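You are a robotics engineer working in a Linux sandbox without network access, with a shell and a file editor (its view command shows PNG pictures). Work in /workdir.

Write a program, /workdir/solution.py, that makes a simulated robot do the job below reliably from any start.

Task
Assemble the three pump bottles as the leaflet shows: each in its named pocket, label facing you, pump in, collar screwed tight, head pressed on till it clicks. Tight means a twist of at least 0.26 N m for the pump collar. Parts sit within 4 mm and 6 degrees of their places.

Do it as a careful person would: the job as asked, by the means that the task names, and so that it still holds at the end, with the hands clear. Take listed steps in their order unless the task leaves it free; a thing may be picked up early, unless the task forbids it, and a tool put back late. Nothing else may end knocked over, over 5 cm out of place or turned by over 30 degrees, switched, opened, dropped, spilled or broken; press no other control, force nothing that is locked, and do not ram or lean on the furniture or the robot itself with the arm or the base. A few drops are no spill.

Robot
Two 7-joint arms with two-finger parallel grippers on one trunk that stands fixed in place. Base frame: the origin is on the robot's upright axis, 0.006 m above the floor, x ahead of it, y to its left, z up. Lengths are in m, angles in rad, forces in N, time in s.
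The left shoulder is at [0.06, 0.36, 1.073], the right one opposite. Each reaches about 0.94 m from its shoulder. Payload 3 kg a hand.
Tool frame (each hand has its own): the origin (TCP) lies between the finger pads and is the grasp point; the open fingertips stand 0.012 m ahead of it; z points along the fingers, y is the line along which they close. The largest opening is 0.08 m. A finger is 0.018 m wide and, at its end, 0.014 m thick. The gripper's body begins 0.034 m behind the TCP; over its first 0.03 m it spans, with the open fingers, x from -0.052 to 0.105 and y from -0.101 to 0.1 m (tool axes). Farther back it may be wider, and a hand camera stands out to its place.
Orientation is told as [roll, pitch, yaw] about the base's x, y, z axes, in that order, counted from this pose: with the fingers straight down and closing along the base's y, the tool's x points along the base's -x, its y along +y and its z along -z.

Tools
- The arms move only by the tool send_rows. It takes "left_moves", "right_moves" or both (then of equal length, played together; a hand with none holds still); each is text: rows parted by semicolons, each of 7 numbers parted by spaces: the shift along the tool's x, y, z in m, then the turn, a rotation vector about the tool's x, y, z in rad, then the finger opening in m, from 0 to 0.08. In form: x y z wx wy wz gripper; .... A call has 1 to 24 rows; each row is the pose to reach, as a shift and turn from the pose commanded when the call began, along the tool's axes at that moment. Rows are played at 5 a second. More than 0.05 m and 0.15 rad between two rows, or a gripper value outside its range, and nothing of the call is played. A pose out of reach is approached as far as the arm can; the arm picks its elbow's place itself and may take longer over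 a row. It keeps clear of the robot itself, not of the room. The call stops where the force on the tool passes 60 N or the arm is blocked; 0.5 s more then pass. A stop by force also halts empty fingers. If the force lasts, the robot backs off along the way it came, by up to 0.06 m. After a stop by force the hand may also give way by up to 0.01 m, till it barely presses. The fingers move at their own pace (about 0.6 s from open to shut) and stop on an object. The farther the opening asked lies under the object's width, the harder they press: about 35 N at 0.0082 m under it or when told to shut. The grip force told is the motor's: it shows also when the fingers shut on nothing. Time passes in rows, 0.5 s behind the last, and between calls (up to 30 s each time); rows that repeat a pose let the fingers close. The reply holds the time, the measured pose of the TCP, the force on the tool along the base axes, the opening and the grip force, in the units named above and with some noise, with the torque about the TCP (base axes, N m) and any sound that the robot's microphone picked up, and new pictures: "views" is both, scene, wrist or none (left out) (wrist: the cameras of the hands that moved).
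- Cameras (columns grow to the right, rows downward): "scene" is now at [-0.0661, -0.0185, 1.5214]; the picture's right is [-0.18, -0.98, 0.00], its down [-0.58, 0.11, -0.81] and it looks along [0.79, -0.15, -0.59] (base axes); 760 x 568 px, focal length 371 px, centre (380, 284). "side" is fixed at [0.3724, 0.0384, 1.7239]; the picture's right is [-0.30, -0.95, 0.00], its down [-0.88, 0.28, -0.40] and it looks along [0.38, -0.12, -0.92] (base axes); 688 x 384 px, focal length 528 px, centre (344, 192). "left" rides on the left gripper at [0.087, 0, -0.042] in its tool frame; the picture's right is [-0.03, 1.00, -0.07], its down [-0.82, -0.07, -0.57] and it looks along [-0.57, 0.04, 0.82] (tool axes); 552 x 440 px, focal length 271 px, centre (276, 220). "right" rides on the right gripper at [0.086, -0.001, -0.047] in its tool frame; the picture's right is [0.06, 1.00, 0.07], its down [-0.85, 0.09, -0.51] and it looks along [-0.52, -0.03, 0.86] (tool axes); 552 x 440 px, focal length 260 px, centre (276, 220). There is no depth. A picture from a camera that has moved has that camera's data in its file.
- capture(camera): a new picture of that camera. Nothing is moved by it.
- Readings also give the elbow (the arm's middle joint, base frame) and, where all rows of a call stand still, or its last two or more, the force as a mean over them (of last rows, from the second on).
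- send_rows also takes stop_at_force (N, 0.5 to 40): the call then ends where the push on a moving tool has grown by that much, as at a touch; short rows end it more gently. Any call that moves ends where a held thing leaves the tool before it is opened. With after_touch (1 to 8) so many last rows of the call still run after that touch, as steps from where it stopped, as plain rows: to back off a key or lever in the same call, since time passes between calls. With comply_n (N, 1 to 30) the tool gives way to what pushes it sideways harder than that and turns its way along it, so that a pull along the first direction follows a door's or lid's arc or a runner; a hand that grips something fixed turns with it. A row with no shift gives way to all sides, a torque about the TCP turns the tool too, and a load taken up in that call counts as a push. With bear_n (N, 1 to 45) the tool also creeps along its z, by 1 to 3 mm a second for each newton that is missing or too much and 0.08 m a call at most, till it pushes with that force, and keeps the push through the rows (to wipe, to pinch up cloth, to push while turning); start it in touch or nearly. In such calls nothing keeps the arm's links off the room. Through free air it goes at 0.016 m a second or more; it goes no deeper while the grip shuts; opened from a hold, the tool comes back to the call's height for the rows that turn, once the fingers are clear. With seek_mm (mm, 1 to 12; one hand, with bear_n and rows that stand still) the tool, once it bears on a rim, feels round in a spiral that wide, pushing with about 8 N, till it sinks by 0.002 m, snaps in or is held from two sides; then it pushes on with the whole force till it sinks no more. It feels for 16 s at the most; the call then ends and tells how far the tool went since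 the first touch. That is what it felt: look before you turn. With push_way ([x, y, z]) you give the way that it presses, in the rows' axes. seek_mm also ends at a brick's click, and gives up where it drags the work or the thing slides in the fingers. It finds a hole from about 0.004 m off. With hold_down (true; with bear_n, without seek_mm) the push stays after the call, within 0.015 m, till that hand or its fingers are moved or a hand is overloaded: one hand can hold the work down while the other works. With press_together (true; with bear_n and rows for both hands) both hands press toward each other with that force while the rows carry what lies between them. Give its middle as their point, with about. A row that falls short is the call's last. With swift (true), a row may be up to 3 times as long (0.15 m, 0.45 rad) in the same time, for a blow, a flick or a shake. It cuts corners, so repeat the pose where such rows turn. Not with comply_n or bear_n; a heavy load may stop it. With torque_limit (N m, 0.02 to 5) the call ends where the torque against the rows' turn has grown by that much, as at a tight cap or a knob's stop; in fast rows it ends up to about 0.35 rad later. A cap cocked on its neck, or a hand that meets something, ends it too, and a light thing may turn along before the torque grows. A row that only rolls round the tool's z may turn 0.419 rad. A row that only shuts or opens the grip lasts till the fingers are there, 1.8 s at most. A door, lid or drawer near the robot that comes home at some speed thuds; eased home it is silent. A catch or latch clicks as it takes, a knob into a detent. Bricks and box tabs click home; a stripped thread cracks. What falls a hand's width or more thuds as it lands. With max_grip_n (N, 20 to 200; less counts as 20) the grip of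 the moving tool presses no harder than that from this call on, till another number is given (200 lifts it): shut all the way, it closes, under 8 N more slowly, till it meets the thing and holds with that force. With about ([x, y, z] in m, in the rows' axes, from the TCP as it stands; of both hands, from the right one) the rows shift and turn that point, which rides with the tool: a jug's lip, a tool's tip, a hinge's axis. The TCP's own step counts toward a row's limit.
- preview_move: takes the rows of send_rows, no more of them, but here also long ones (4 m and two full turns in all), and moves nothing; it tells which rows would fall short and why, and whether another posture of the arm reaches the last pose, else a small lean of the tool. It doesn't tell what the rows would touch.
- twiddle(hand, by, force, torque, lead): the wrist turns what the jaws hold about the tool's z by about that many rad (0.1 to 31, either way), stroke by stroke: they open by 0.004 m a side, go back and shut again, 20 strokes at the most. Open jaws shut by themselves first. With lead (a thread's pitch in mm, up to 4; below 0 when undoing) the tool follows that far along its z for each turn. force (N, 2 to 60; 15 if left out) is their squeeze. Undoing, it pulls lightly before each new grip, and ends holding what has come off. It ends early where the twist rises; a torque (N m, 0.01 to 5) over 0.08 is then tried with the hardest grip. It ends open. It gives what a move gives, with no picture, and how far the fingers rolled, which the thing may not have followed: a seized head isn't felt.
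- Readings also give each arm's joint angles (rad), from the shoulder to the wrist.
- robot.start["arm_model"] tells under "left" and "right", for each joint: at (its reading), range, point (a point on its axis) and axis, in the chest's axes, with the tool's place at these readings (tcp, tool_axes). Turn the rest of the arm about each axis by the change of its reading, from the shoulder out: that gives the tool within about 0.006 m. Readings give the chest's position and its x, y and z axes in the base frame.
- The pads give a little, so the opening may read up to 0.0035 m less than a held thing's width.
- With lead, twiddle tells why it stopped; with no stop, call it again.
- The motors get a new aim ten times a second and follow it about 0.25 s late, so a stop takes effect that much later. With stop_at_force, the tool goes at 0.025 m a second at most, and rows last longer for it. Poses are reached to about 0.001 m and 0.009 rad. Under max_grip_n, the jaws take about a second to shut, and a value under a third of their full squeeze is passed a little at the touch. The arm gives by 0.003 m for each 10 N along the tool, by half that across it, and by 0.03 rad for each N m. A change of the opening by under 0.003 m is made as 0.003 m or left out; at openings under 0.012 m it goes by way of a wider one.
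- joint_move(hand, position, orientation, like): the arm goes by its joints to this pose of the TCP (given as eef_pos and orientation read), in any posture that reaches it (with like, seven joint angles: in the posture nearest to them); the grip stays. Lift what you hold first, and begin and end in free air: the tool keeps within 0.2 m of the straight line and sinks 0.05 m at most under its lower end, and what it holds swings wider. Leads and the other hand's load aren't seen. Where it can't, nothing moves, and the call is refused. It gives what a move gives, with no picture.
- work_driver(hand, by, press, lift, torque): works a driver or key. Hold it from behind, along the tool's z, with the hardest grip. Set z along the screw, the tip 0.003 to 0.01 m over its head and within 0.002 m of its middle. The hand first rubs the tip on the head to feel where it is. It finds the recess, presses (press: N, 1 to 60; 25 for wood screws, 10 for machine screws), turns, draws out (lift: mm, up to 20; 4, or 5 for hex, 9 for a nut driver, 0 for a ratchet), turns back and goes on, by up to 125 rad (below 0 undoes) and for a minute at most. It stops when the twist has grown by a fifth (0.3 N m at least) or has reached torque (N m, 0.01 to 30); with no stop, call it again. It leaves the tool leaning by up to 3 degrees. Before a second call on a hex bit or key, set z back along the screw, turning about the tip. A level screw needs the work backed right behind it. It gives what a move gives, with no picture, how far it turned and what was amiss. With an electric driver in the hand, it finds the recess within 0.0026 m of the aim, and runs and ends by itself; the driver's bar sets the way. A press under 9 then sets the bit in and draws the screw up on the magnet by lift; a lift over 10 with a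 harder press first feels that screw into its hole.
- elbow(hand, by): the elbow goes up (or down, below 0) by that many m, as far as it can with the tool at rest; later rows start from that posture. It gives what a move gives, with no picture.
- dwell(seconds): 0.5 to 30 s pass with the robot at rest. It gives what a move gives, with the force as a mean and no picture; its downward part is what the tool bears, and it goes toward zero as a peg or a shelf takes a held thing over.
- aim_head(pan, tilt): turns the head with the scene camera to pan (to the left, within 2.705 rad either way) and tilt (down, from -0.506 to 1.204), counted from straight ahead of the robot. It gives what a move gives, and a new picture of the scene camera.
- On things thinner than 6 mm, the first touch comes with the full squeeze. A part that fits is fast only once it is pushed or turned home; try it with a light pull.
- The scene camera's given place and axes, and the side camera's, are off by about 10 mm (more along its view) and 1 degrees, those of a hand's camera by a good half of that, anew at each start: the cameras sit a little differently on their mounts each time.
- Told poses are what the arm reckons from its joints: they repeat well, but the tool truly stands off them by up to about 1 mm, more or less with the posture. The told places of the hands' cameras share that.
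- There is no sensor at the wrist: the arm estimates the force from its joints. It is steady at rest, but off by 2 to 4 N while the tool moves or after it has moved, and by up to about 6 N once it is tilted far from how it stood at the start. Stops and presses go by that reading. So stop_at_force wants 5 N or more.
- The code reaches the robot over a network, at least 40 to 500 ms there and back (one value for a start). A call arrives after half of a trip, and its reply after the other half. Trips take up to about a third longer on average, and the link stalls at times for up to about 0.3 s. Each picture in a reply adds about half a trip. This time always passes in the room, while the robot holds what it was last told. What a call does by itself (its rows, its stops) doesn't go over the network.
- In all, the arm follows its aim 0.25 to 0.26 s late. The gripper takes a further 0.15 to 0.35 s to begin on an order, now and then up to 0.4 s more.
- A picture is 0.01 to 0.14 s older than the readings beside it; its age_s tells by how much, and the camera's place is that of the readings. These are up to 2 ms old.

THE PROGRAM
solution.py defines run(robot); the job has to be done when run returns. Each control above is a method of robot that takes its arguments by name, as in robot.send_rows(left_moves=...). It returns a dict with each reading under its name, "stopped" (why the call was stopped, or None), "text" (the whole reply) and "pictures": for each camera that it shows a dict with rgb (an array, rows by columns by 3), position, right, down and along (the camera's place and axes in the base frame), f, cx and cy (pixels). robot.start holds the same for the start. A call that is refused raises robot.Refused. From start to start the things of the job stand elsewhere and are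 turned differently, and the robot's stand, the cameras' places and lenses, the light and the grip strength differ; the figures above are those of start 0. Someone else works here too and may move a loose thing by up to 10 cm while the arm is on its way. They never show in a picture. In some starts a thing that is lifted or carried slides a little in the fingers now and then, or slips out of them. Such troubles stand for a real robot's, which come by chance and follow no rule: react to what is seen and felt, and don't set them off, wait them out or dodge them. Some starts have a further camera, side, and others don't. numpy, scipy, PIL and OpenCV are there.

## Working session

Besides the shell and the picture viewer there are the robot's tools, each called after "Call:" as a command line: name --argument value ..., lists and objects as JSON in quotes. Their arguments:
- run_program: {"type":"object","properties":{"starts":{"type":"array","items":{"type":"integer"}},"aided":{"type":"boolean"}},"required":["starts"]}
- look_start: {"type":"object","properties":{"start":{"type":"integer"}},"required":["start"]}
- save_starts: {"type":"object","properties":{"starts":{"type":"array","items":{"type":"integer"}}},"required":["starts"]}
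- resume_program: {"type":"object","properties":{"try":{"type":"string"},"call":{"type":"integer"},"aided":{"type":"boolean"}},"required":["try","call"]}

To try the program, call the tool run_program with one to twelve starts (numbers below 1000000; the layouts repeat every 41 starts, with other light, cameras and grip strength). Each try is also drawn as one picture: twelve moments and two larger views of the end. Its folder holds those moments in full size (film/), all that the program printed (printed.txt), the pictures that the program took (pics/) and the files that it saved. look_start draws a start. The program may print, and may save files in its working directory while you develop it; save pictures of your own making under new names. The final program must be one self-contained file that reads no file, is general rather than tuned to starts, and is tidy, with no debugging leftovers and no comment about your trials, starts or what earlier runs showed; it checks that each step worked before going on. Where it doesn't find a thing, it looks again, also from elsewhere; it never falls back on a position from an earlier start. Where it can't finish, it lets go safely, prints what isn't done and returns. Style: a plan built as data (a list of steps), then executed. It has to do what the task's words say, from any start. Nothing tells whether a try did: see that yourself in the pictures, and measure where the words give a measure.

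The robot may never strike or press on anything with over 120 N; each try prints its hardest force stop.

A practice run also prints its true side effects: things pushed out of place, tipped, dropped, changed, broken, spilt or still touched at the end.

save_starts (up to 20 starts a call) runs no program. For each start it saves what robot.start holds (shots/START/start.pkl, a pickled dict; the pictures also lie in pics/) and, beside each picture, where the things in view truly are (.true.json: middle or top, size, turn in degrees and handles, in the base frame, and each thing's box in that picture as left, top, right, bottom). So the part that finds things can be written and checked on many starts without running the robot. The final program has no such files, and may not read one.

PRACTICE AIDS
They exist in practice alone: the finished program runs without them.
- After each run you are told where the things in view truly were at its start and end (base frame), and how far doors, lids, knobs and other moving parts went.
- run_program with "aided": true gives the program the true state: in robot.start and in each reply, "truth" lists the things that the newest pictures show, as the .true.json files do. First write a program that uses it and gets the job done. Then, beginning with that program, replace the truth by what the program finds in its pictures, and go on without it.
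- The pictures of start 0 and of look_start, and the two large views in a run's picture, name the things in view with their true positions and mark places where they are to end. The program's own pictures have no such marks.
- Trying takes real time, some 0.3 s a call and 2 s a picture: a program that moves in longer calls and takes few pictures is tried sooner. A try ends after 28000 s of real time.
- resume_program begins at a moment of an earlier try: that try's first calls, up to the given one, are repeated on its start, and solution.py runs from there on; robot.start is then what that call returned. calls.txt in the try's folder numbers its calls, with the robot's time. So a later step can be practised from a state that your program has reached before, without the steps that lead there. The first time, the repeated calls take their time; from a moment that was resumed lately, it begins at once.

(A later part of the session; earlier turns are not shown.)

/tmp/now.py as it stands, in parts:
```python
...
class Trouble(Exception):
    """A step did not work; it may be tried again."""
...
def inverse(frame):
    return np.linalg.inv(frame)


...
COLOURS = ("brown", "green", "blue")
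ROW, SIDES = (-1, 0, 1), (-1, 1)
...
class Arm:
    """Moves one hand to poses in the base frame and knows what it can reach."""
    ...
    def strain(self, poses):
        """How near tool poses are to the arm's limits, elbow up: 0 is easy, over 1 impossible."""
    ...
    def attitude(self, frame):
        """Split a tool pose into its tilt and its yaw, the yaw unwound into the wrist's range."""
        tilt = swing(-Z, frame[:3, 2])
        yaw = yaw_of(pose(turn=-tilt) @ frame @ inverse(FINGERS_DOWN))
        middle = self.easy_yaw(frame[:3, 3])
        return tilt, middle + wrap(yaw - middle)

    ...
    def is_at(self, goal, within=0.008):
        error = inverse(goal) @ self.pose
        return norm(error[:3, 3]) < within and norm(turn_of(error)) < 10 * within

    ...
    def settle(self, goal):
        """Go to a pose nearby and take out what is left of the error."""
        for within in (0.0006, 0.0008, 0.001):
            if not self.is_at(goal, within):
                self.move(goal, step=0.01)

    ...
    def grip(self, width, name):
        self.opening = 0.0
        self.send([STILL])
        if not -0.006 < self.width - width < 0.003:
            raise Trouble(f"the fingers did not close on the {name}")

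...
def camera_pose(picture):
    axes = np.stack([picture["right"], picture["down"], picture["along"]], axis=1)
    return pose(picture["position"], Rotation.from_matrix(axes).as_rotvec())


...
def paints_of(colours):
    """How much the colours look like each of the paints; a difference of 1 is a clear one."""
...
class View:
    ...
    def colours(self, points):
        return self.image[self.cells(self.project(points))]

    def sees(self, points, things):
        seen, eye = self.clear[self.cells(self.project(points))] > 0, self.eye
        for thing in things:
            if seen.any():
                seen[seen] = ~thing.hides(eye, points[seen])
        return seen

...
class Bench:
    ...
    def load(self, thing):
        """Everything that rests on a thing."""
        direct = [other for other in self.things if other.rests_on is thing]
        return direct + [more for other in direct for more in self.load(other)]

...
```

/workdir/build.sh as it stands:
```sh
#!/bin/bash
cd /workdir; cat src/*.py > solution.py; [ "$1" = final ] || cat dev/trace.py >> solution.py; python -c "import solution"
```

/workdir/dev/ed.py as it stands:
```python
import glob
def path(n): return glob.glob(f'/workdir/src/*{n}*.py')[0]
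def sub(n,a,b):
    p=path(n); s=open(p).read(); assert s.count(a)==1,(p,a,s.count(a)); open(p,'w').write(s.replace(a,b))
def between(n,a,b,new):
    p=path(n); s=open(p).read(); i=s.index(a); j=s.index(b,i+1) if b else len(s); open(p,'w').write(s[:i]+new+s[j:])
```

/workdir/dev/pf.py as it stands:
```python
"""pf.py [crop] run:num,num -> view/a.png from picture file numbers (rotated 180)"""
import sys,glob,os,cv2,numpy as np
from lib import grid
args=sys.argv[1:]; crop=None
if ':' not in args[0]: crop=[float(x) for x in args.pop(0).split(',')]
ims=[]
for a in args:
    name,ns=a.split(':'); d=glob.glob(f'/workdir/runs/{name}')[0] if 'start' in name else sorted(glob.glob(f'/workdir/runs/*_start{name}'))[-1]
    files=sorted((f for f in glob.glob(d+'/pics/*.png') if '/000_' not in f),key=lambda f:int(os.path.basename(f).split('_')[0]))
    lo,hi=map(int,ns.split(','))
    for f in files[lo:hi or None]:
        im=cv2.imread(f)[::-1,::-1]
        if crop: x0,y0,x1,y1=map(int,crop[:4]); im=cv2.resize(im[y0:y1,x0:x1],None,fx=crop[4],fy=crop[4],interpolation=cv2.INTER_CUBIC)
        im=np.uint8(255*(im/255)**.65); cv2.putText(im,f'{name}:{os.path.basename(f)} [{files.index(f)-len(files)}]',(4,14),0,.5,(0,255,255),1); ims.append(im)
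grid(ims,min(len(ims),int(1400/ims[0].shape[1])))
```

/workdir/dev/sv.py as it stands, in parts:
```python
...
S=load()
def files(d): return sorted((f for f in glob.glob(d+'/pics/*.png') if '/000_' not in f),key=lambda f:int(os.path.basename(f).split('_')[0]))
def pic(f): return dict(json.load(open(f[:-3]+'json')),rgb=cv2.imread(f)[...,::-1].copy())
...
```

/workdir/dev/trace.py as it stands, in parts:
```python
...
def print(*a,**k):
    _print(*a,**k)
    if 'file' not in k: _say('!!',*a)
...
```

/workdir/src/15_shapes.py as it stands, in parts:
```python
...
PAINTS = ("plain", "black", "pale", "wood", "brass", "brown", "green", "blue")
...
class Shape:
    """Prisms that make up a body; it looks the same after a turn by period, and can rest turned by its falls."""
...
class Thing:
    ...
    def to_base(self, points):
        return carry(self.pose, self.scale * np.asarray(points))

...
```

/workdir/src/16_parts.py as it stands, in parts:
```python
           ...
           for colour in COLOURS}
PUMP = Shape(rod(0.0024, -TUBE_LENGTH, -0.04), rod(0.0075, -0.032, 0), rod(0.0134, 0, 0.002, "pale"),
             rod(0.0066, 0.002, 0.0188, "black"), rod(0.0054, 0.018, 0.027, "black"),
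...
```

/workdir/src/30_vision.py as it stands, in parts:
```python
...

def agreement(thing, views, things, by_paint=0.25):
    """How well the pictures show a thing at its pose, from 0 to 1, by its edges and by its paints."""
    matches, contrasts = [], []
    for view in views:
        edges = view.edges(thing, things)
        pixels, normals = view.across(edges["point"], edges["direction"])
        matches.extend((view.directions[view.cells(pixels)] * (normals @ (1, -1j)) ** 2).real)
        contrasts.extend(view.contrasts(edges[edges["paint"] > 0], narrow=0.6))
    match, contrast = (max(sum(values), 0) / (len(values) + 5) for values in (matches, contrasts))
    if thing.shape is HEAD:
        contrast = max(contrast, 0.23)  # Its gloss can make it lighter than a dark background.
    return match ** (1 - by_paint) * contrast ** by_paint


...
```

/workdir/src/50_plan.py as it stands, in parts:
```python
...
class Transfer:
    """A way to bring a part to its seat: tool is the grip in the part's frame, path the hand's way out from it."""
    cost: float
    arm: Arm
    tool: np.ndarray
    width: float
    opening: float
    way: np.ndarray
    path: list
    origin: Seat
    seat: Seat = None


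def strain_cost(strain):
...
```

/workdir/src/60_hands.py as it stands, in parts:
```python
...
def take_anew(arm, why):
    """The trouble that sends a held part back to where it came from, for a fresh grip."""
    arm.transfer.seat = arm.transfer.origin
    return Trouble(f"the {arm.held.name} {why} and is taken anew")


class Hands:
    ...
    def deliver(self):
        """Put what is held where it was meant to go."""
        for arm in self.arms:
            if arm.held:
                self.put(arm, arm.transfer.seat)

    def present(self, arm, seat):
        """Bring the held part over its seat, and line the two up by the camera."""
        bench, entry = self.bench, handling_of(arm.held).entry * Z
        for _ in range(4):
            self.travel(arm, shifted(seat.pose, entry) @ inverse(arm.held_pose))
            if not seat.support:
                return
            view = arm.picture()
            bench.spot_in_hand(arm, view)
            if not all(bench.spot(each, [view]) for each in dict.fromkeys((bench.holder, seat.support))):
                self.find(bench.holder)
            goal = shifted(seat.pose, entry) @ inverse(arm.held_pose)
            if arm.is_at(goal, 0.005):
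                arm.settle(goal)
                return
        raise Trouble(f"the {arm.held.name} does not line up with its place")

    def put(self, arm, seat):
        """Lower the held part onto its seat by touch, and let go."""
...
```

```bash
cd /workdir/dev && python pf.py 0,0,552,440,0.62 074_start354:-28,-8; tail -150 ../runs/074_start354/calls.txt | cut -c1-60 | head -40
```

```text
498 869.8 s send_rows
499 871.7 s send_rows
500 873.1 s send_rows
501 874.1 s send_rows
502 875.0 s send_rows
503 876.0 s send_rows
504 876.3 s capture
505 877.7 s send_rows
506 878.7 s send_rows
507 879.7 s send_rows
508 880.1 s capture
509 881.6 s send_rows
510 882.5 s send_rows
511 883.5 s send_rows
512 883.8 s capture
513 885.3 s send_rows
514 886.3 s send_rows
515 887.3 s send_rows
516 887.6 s capture
517 889.1 s send_rows
518 890.0 s send_rows
519 891.0 s send_rows
520 891.3 s capture
521 892.7 s send_rows
522 893.8 s send_rows
523 894.7 s send_rows
524 895.0 s capture
525 896.5 s send_rows
526 897.5 s send_rows
527 898.4 s send_rows
528 898.8 s capture
529 900.3 s send_rows
530 901.2 s send_rows
531 902.2 s send_rows
532 902.5 s capture
533 904.7 s send_rows
534 905.0 s capture
535 906.8 s send_rows
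536 909.0 s send_rows
537 911.0 s send_rows
```

View /workdir/view/a.png

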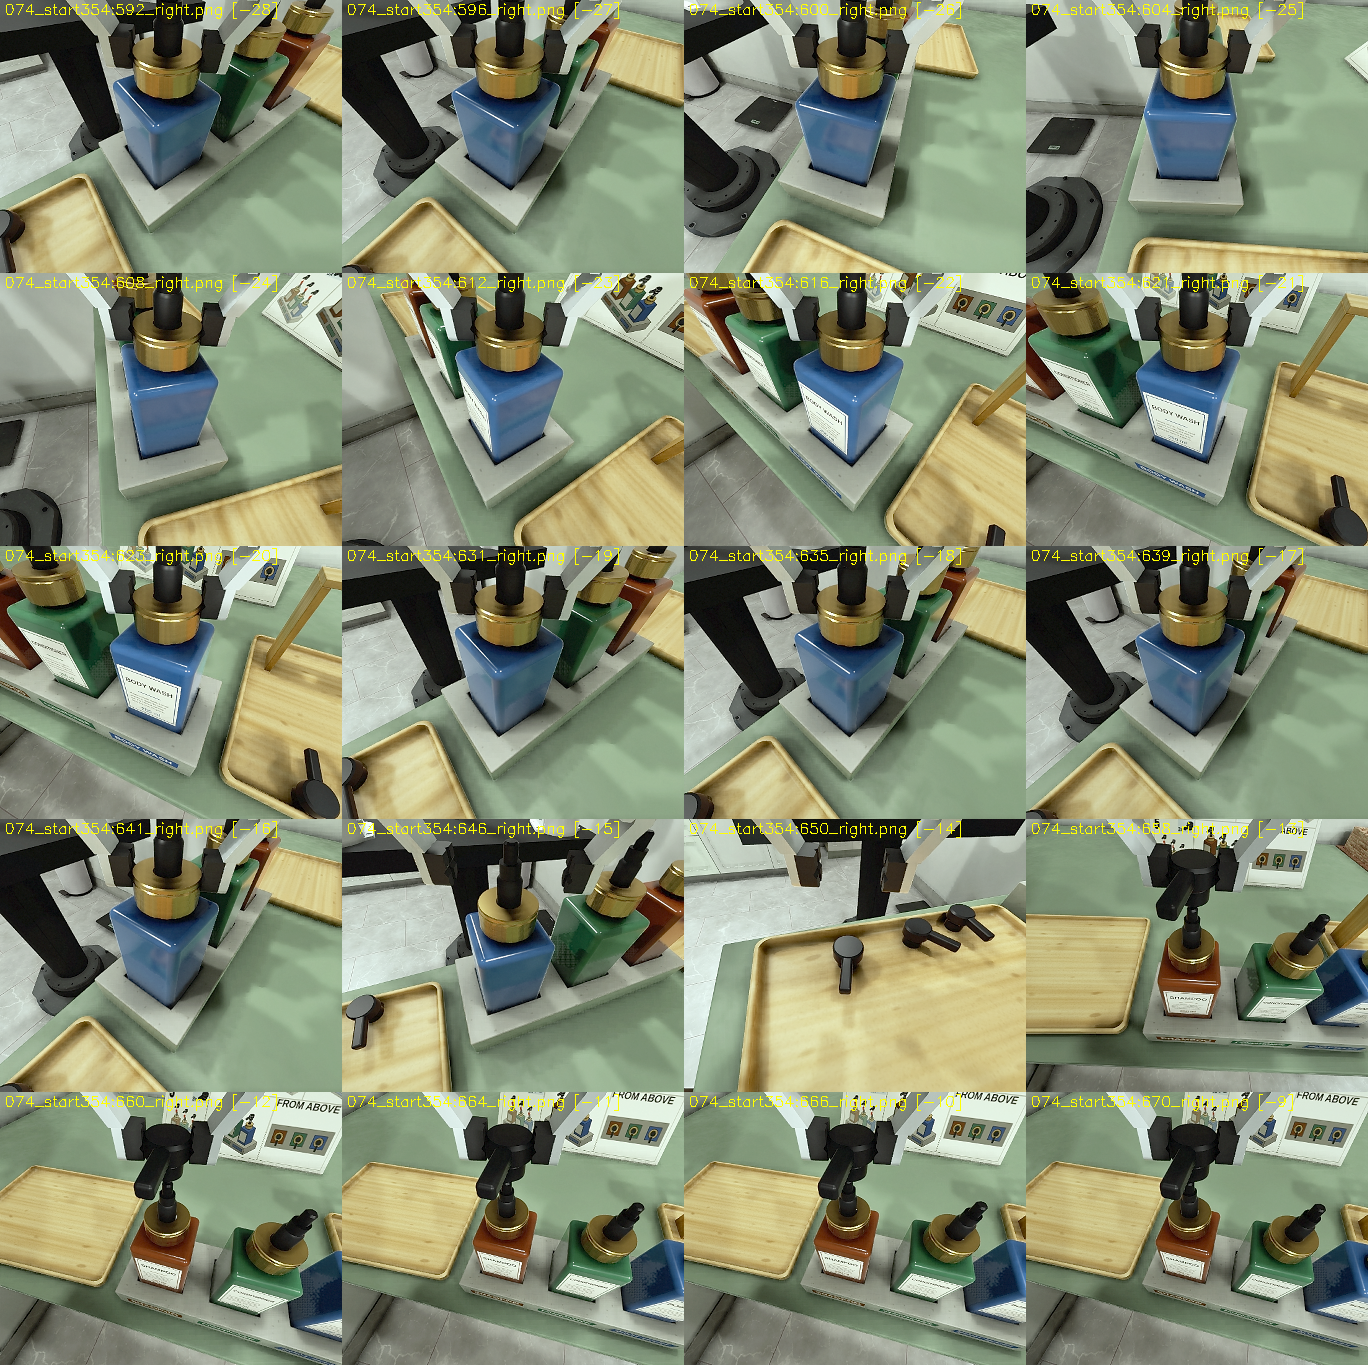

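```bash
cd /workdir/dev && cat > z21.py <<'EOF'
from sv import *
class R: start=pickle.load(open('/workdir/shots/354/start.pkl','rb'))
arm=S.Arm(R,'right'); F=files('/workdir/runs/074_start354')
for f in F[-15:]:
    t=S.camera_pose(pic(f))@S.inverse(arm.told_mount); ti,y=arm.attitude(t)
    print(os.path.basename(f),t[:3,3],ti.round(2),'%.2f'%y,'strain %.2f'%arm.strain(t))
EOF
python z21.py; tail -52 ../runs/074_start354/calls.txt | awk '{printf "%s %s %s; ",$1,$2,$4}'; python pf.py 150,0,400,300,1.1 074_start354:-14,0
```

```text
646_right.png [ 0.6675 -0.0183  0.9008] [ 0.  0. -0.] 2.80 strain 0.00
650_right.png [ 0.6758 -0.3005  0.8331] [ 0.  0. -0.] 2.85 strain 0.00
658_right.png [0.659  0.1612 0.9398] [-0.01  0.01  0.  ] 0.06 strain 0.90
660_right.png [0.6604 0.1617 0.9411] [ 0.    0.04 -0.  ] 0.29 strain 1.07
664_right.png [0.6552 0.1579 0.9452] [-0.01  0.08  0.  ] 0.26 strain 1.12
666_right.png [0.6557 0.1574 0.9435] [-0.01  0.08  0.  ] 0.26 strain 1.10
670_right.png [0.6555 0.157  0.9456] [-0.01  0.08  0.  ] 0.26 strain 1.12
672_right.png [0.6556 0.1575 0.9434] [-0.01  0.08  0.  ] 0.26 strain 1.12
674_right.png [0.6554 0.1569 0.9461] [-0.01  0.08  0.  ] 0.25 strain 1.12
676_right.png [0.6553 0.1576 0.9449] [-0.01  0.08  0.  ] 0.26 strain 1.12
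682_right.png [0.6549 0.1576 0.9446] [-0.01  0.08  0.  ] 0.26 strain 1.12
684_right.png [0.6556 0.1572 0.9437] [-0.01  0.08  0.  ] 0.26 strain 1.12
686_right.png [0.6553 0.1574 0.9458] [-0.01  0.08  0.  ] 0.26 strain 1.13
688_right.png [0.6551 0.1579 0.9437] [-0.01  0.08  0.  ] 0.26 strain 1.12
695_right.png [ 0.6763 -0.3     0.7829] [-0.02 -0.08  0.  ] 3.06 strain 0.22
596 973.0 send_rows; 597 976.8 send_rows; 598 985.5 send_rows; 599 985.8 capture; 600 987.9 send_rows; 601 991.7 send_rows; 602 993.2 send_rows; 603 995.3 send_rows; 604 1001.1 send_rows; 605 1002.9 send_rows; 606 1003.2 capture; 607 1006.1 send_rows; 608 1006.4 capture; 609 1009.3 send_rows; 610 1011.1 send_rows; 611 1012.8 send_rows; 612 1013.1 capture; 613 1016.8 send_rows; 614 1017.1 capture; 615 1020.0 send_rows; 616 1021.9 send_rows; 617 1023.8 send_rows; 618 1024.1 capture; 619 1027.4 send_rows; 620 1027.7 capture; 621 1030.7 send_rows; 622 1031.0 capture; 623 1034.8 send_rows; 624 1035.2 capture; 625 1038.0 send_rows; 626 1039.8 send_rows; 627 1041.6 send_rows; 628 1043.6 send_rows; 629 1043.9 capture; 630 1047.3 send_rows; 631 1047.6 capture; 632 1050.9 send_rows; 633 1051.1 capture; 634 1054.8 send_rows; 635 1055.1 capture; 636 1058.2 send_rows; 637 1064.3 send_rows; 638 1066.3 send_rows; 639 1068.4 send_rows; 640 1069.9 send_rows; 641 1071.1 send_rows; 642 1071.4 capture; 643 1074.0 send_rows; 644 1077.8 send_rows; 645 1082.7 send_rows; 646 1083.9 send_rows; 647 1086.4 joint_move; 
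```

View /workdir/view/a.png

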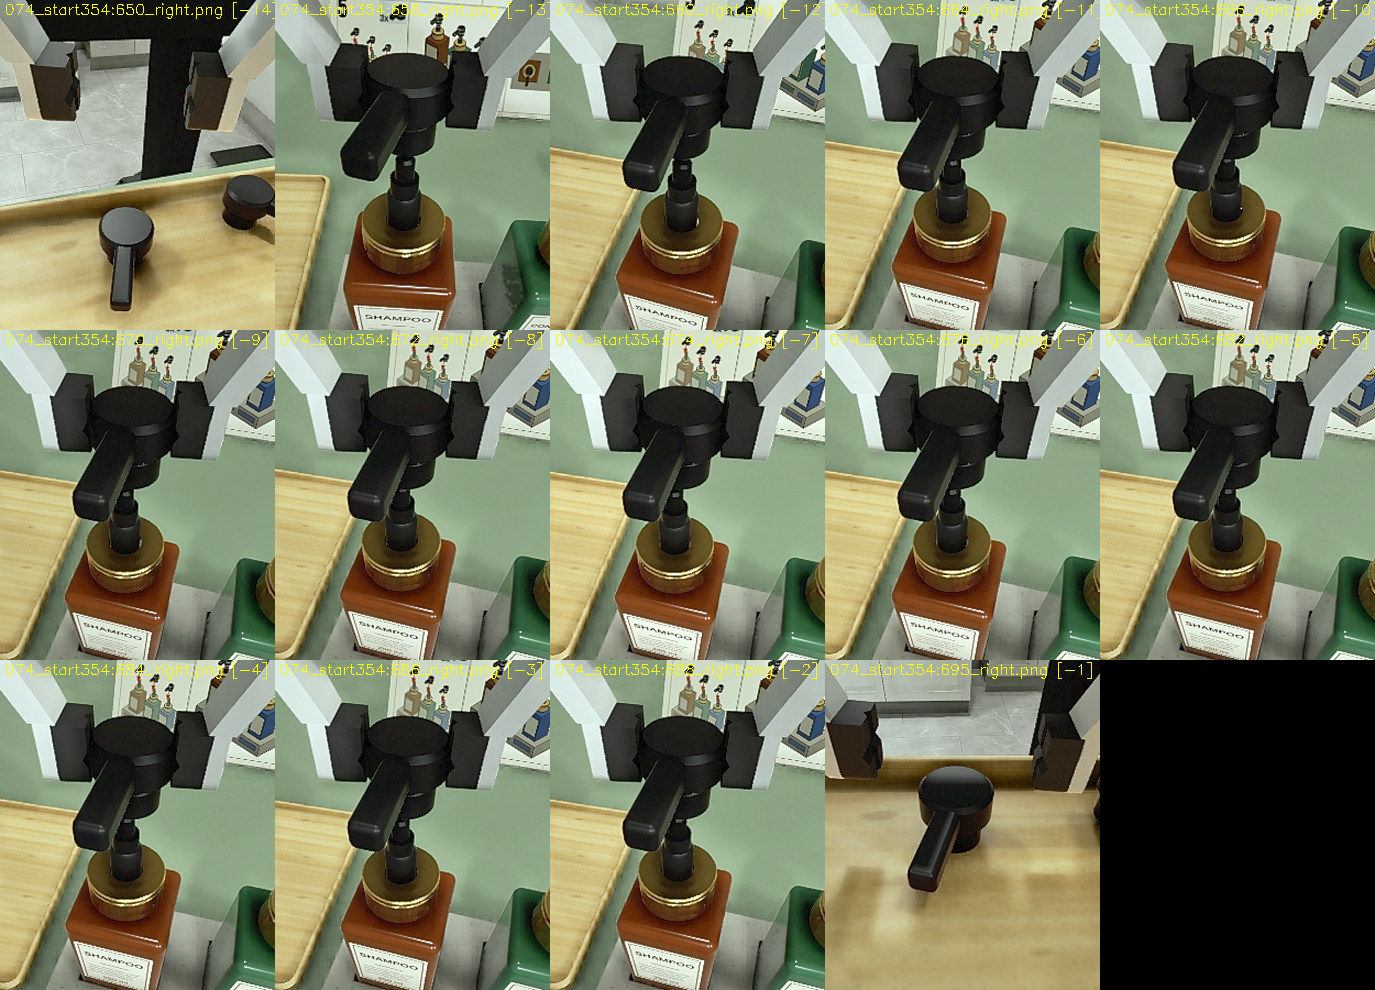

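```bash
cd /workdir/dev && python - <<'EOF'
from ed import *
sub('16','''PUMP = Shape(''','''SHOULDERS = np.array([(0.018 * x, 0.018 * y, z) for x in ROW for y in ROW for z in (0.09, 0.098)])
PUMP = Shape(''')
sub('30','''def agreement(thing, views, things, by_paint=0.25):
    """How well the pictures show a thing at its pose, from 0 to 1, by its edges and by its paints."""
''','''def miscoloured(bottle, views, things):
    """Whether a bottle's shoulders show more of another bottle's colour than of its own."""
    points, others = bottle.to_base(SHOULDERS), [other for other in things if other.name != bottle.name]
    amounts = np.zeros(len(PAINTS))
    for view in views:
        amounts += paints_of(view.colours(points[view.sees(points, others)])).sum(axis=0)
    own = amounts[PAINTS.index(bottle.name.split()[0])]
    return any(amounts[PAINTS.index(colour)] > own + 1 for colour in COLOURS)


def agreement(thing, views, things, by_paint=0.25):
    """How well the pictures show a thing at its pose, from 0 to 1, by its edges and by its paints."""
    if thing.kind == "bottle" and miscoloured(thing, views, things):
        return 0.0
''')
sub('50','''    seat: Seat = None
''','''    seat: Seat = None
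    tries: int = 0
''')
sub('60','''        """Put what is held where it was meant to go."""
        for arm in self.arms:
            if arm.held:
                self.put(arm, arm.transfer.seat)
''','''        """Put what is held where it was meant to go or, if that has failed twice, back for a fresh grip."""
        for arm in self.arms:
            if arm.held:
                arm.transfer.tries += 1
                self.put(arm, arm.transfer.seat if arm.transfer.tries < 3 else arm.transfer.origin)
''')
sub('60','''            if arm.is_at(goal, 0.005):
                arm.settle(goal)
                return
        raise Trouble(f"the {arm.held.name} does not line up with its place")
''','''            if arm.strain(goal) > 1.03:
                raise take_anew(arm, "cannot be lined up with this grip")
            if arm.is_at(goal, 0.005):
                arm.settle(goal)
                return
        raise Trouble(f"the {arm.held.name} does not line up with its place")
''')
EOF
python sv.py | tail -12; cd .. && ./build.sh && python dev/lint.py
```

```text
[1.0448 1.0356 1.028 ]
brown [0.7564 0.5489 0.7377] 0.72 0.67 0.61
brown [0.753  0.528  0.7307] 0.20 0.20 0.19
brown [0.9329 0.2894 0.7437] 0.08 0.10 0.13
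brown [0.6371 0.4621 0.7375] 0.00 0.00 0.00
green [0.6529 0.6086 0.7433] 0.52 0.40 0.30
green [0.7613 0.2639 0.7388] 0.11 0.14 0.17
green [0.9329 0.2894 0.7437] 0.08 0.10 0.13
green [0.6371 0.4621 0.7375] 0.00 0.00 0.00
blue [0.6371 0.4621 0.7375] 0.79 0.70 0.62
blue [0.9329 0.2894 0.7437] 0.08 0.10 0.13
[('brown bottle', array([0.7564, 0.5489, 0.7363])), ('green bottle', array([0.6529, 0.6086, 0.7363])), ('blue bottle', array([0.6371, 0.4621, 0.7363]))]
lines 2033 long []
unused ['run']
[1408]
```

```bash
cd /workdir/dev && python - <<'EOF'
from ed import *
sub('60','''            if arm.strain(goal) > 1.03:
                raise take_anew(arm, "cannot be lined up with this grip")
''','')
EOF
cd .. && cat runs/0[5-7]*/printed.txt | grep Trying | sed -E 's/(left|right|middle|first|second|third|brown|green|blue) //g' | cut -c1-150 | sort | uniq -c | sort -rn; grep -c "pump" runs/0[5-7]*/printed.txt | grep -v ":0" | tr '\n' ' '
```

```text
     13 Trying to stand the bottle in its pocket: the bottle does not go home.
     11 Trying to stand the bottle in its pocket: the bottle slipped out of the fingers.
     11 Trying to lay the collar on: the collar does not go home.
      8 Trying to stand the bottle in its pocket: the label does not face the front.
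      7 Trying to put the head on: the head does not sit in its place.
      6 Trying to put the head on: no hand can bring the head to its place.
      5 Trying to screw the collar tight: the holder turns along.
      5 Trying to put the head on: the head does not stay in its place.
      5 Trying to put the head on: the fingers did not close on the head.
      5 Trying to press the head home: the head does not go home.
      5 Trying to check the finished set: the bottle does not sit as it should.
      5 Trying to check the finished set: a spout had to be turned.
      4 Trying to lay the collar on: the fingers did not close on the collar.
      3 Trying to put the head on: the hand did not get to its place (it fell short).
      3 Trying to lay the collar on: no hand can bring the collar to its place.
      2 Trying to stand the bottle in its pocket: the fingers did not close on the bottle.
      2 Trying to stand the bottle in its pocket: the bottle is not to be found.
      2 Trying to stand the bottle in its pocket: the bottle does not go into its pocket and is taken anew.
      2 Trying to set the holder with its name plates to the front: the holder slipped out of the fingers.
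      2 Trying to screw the collar tight: the hand was stopped on the collar.
      2 Trying to put the head on: the head does not line up with its place.
      2 Trying to put the head on: the fingers met something on their way to the head.
      1 Trying to stand the bottle in its pocket: the fingers met something on their way to the bottle.
      1 Trying to put the pump in: the pump does not go home.
      1 Trying to put the head on: the head slipped out of the fingers.
      1 Trying to put the head on: the head does not go onto the stem and is taken anew.
      1 Trying to look over the table: the table was not felt where it is seen.
      1 Trying to lay the collar on: the hand did not get to its place (it fell short).
runs/051_start279/printed.txt:1 runs/063_start314/printed.txt:12 runs/064_start314/printed.txt:9 runs/065_start311/printed.txt:19 runs/066_start311/printed.txt:4 
```

```bash
cd /workdir && ./build.sh && python dev/lint.py
```

```text
lines 2031 long []
unused ['run']
[1408]
```

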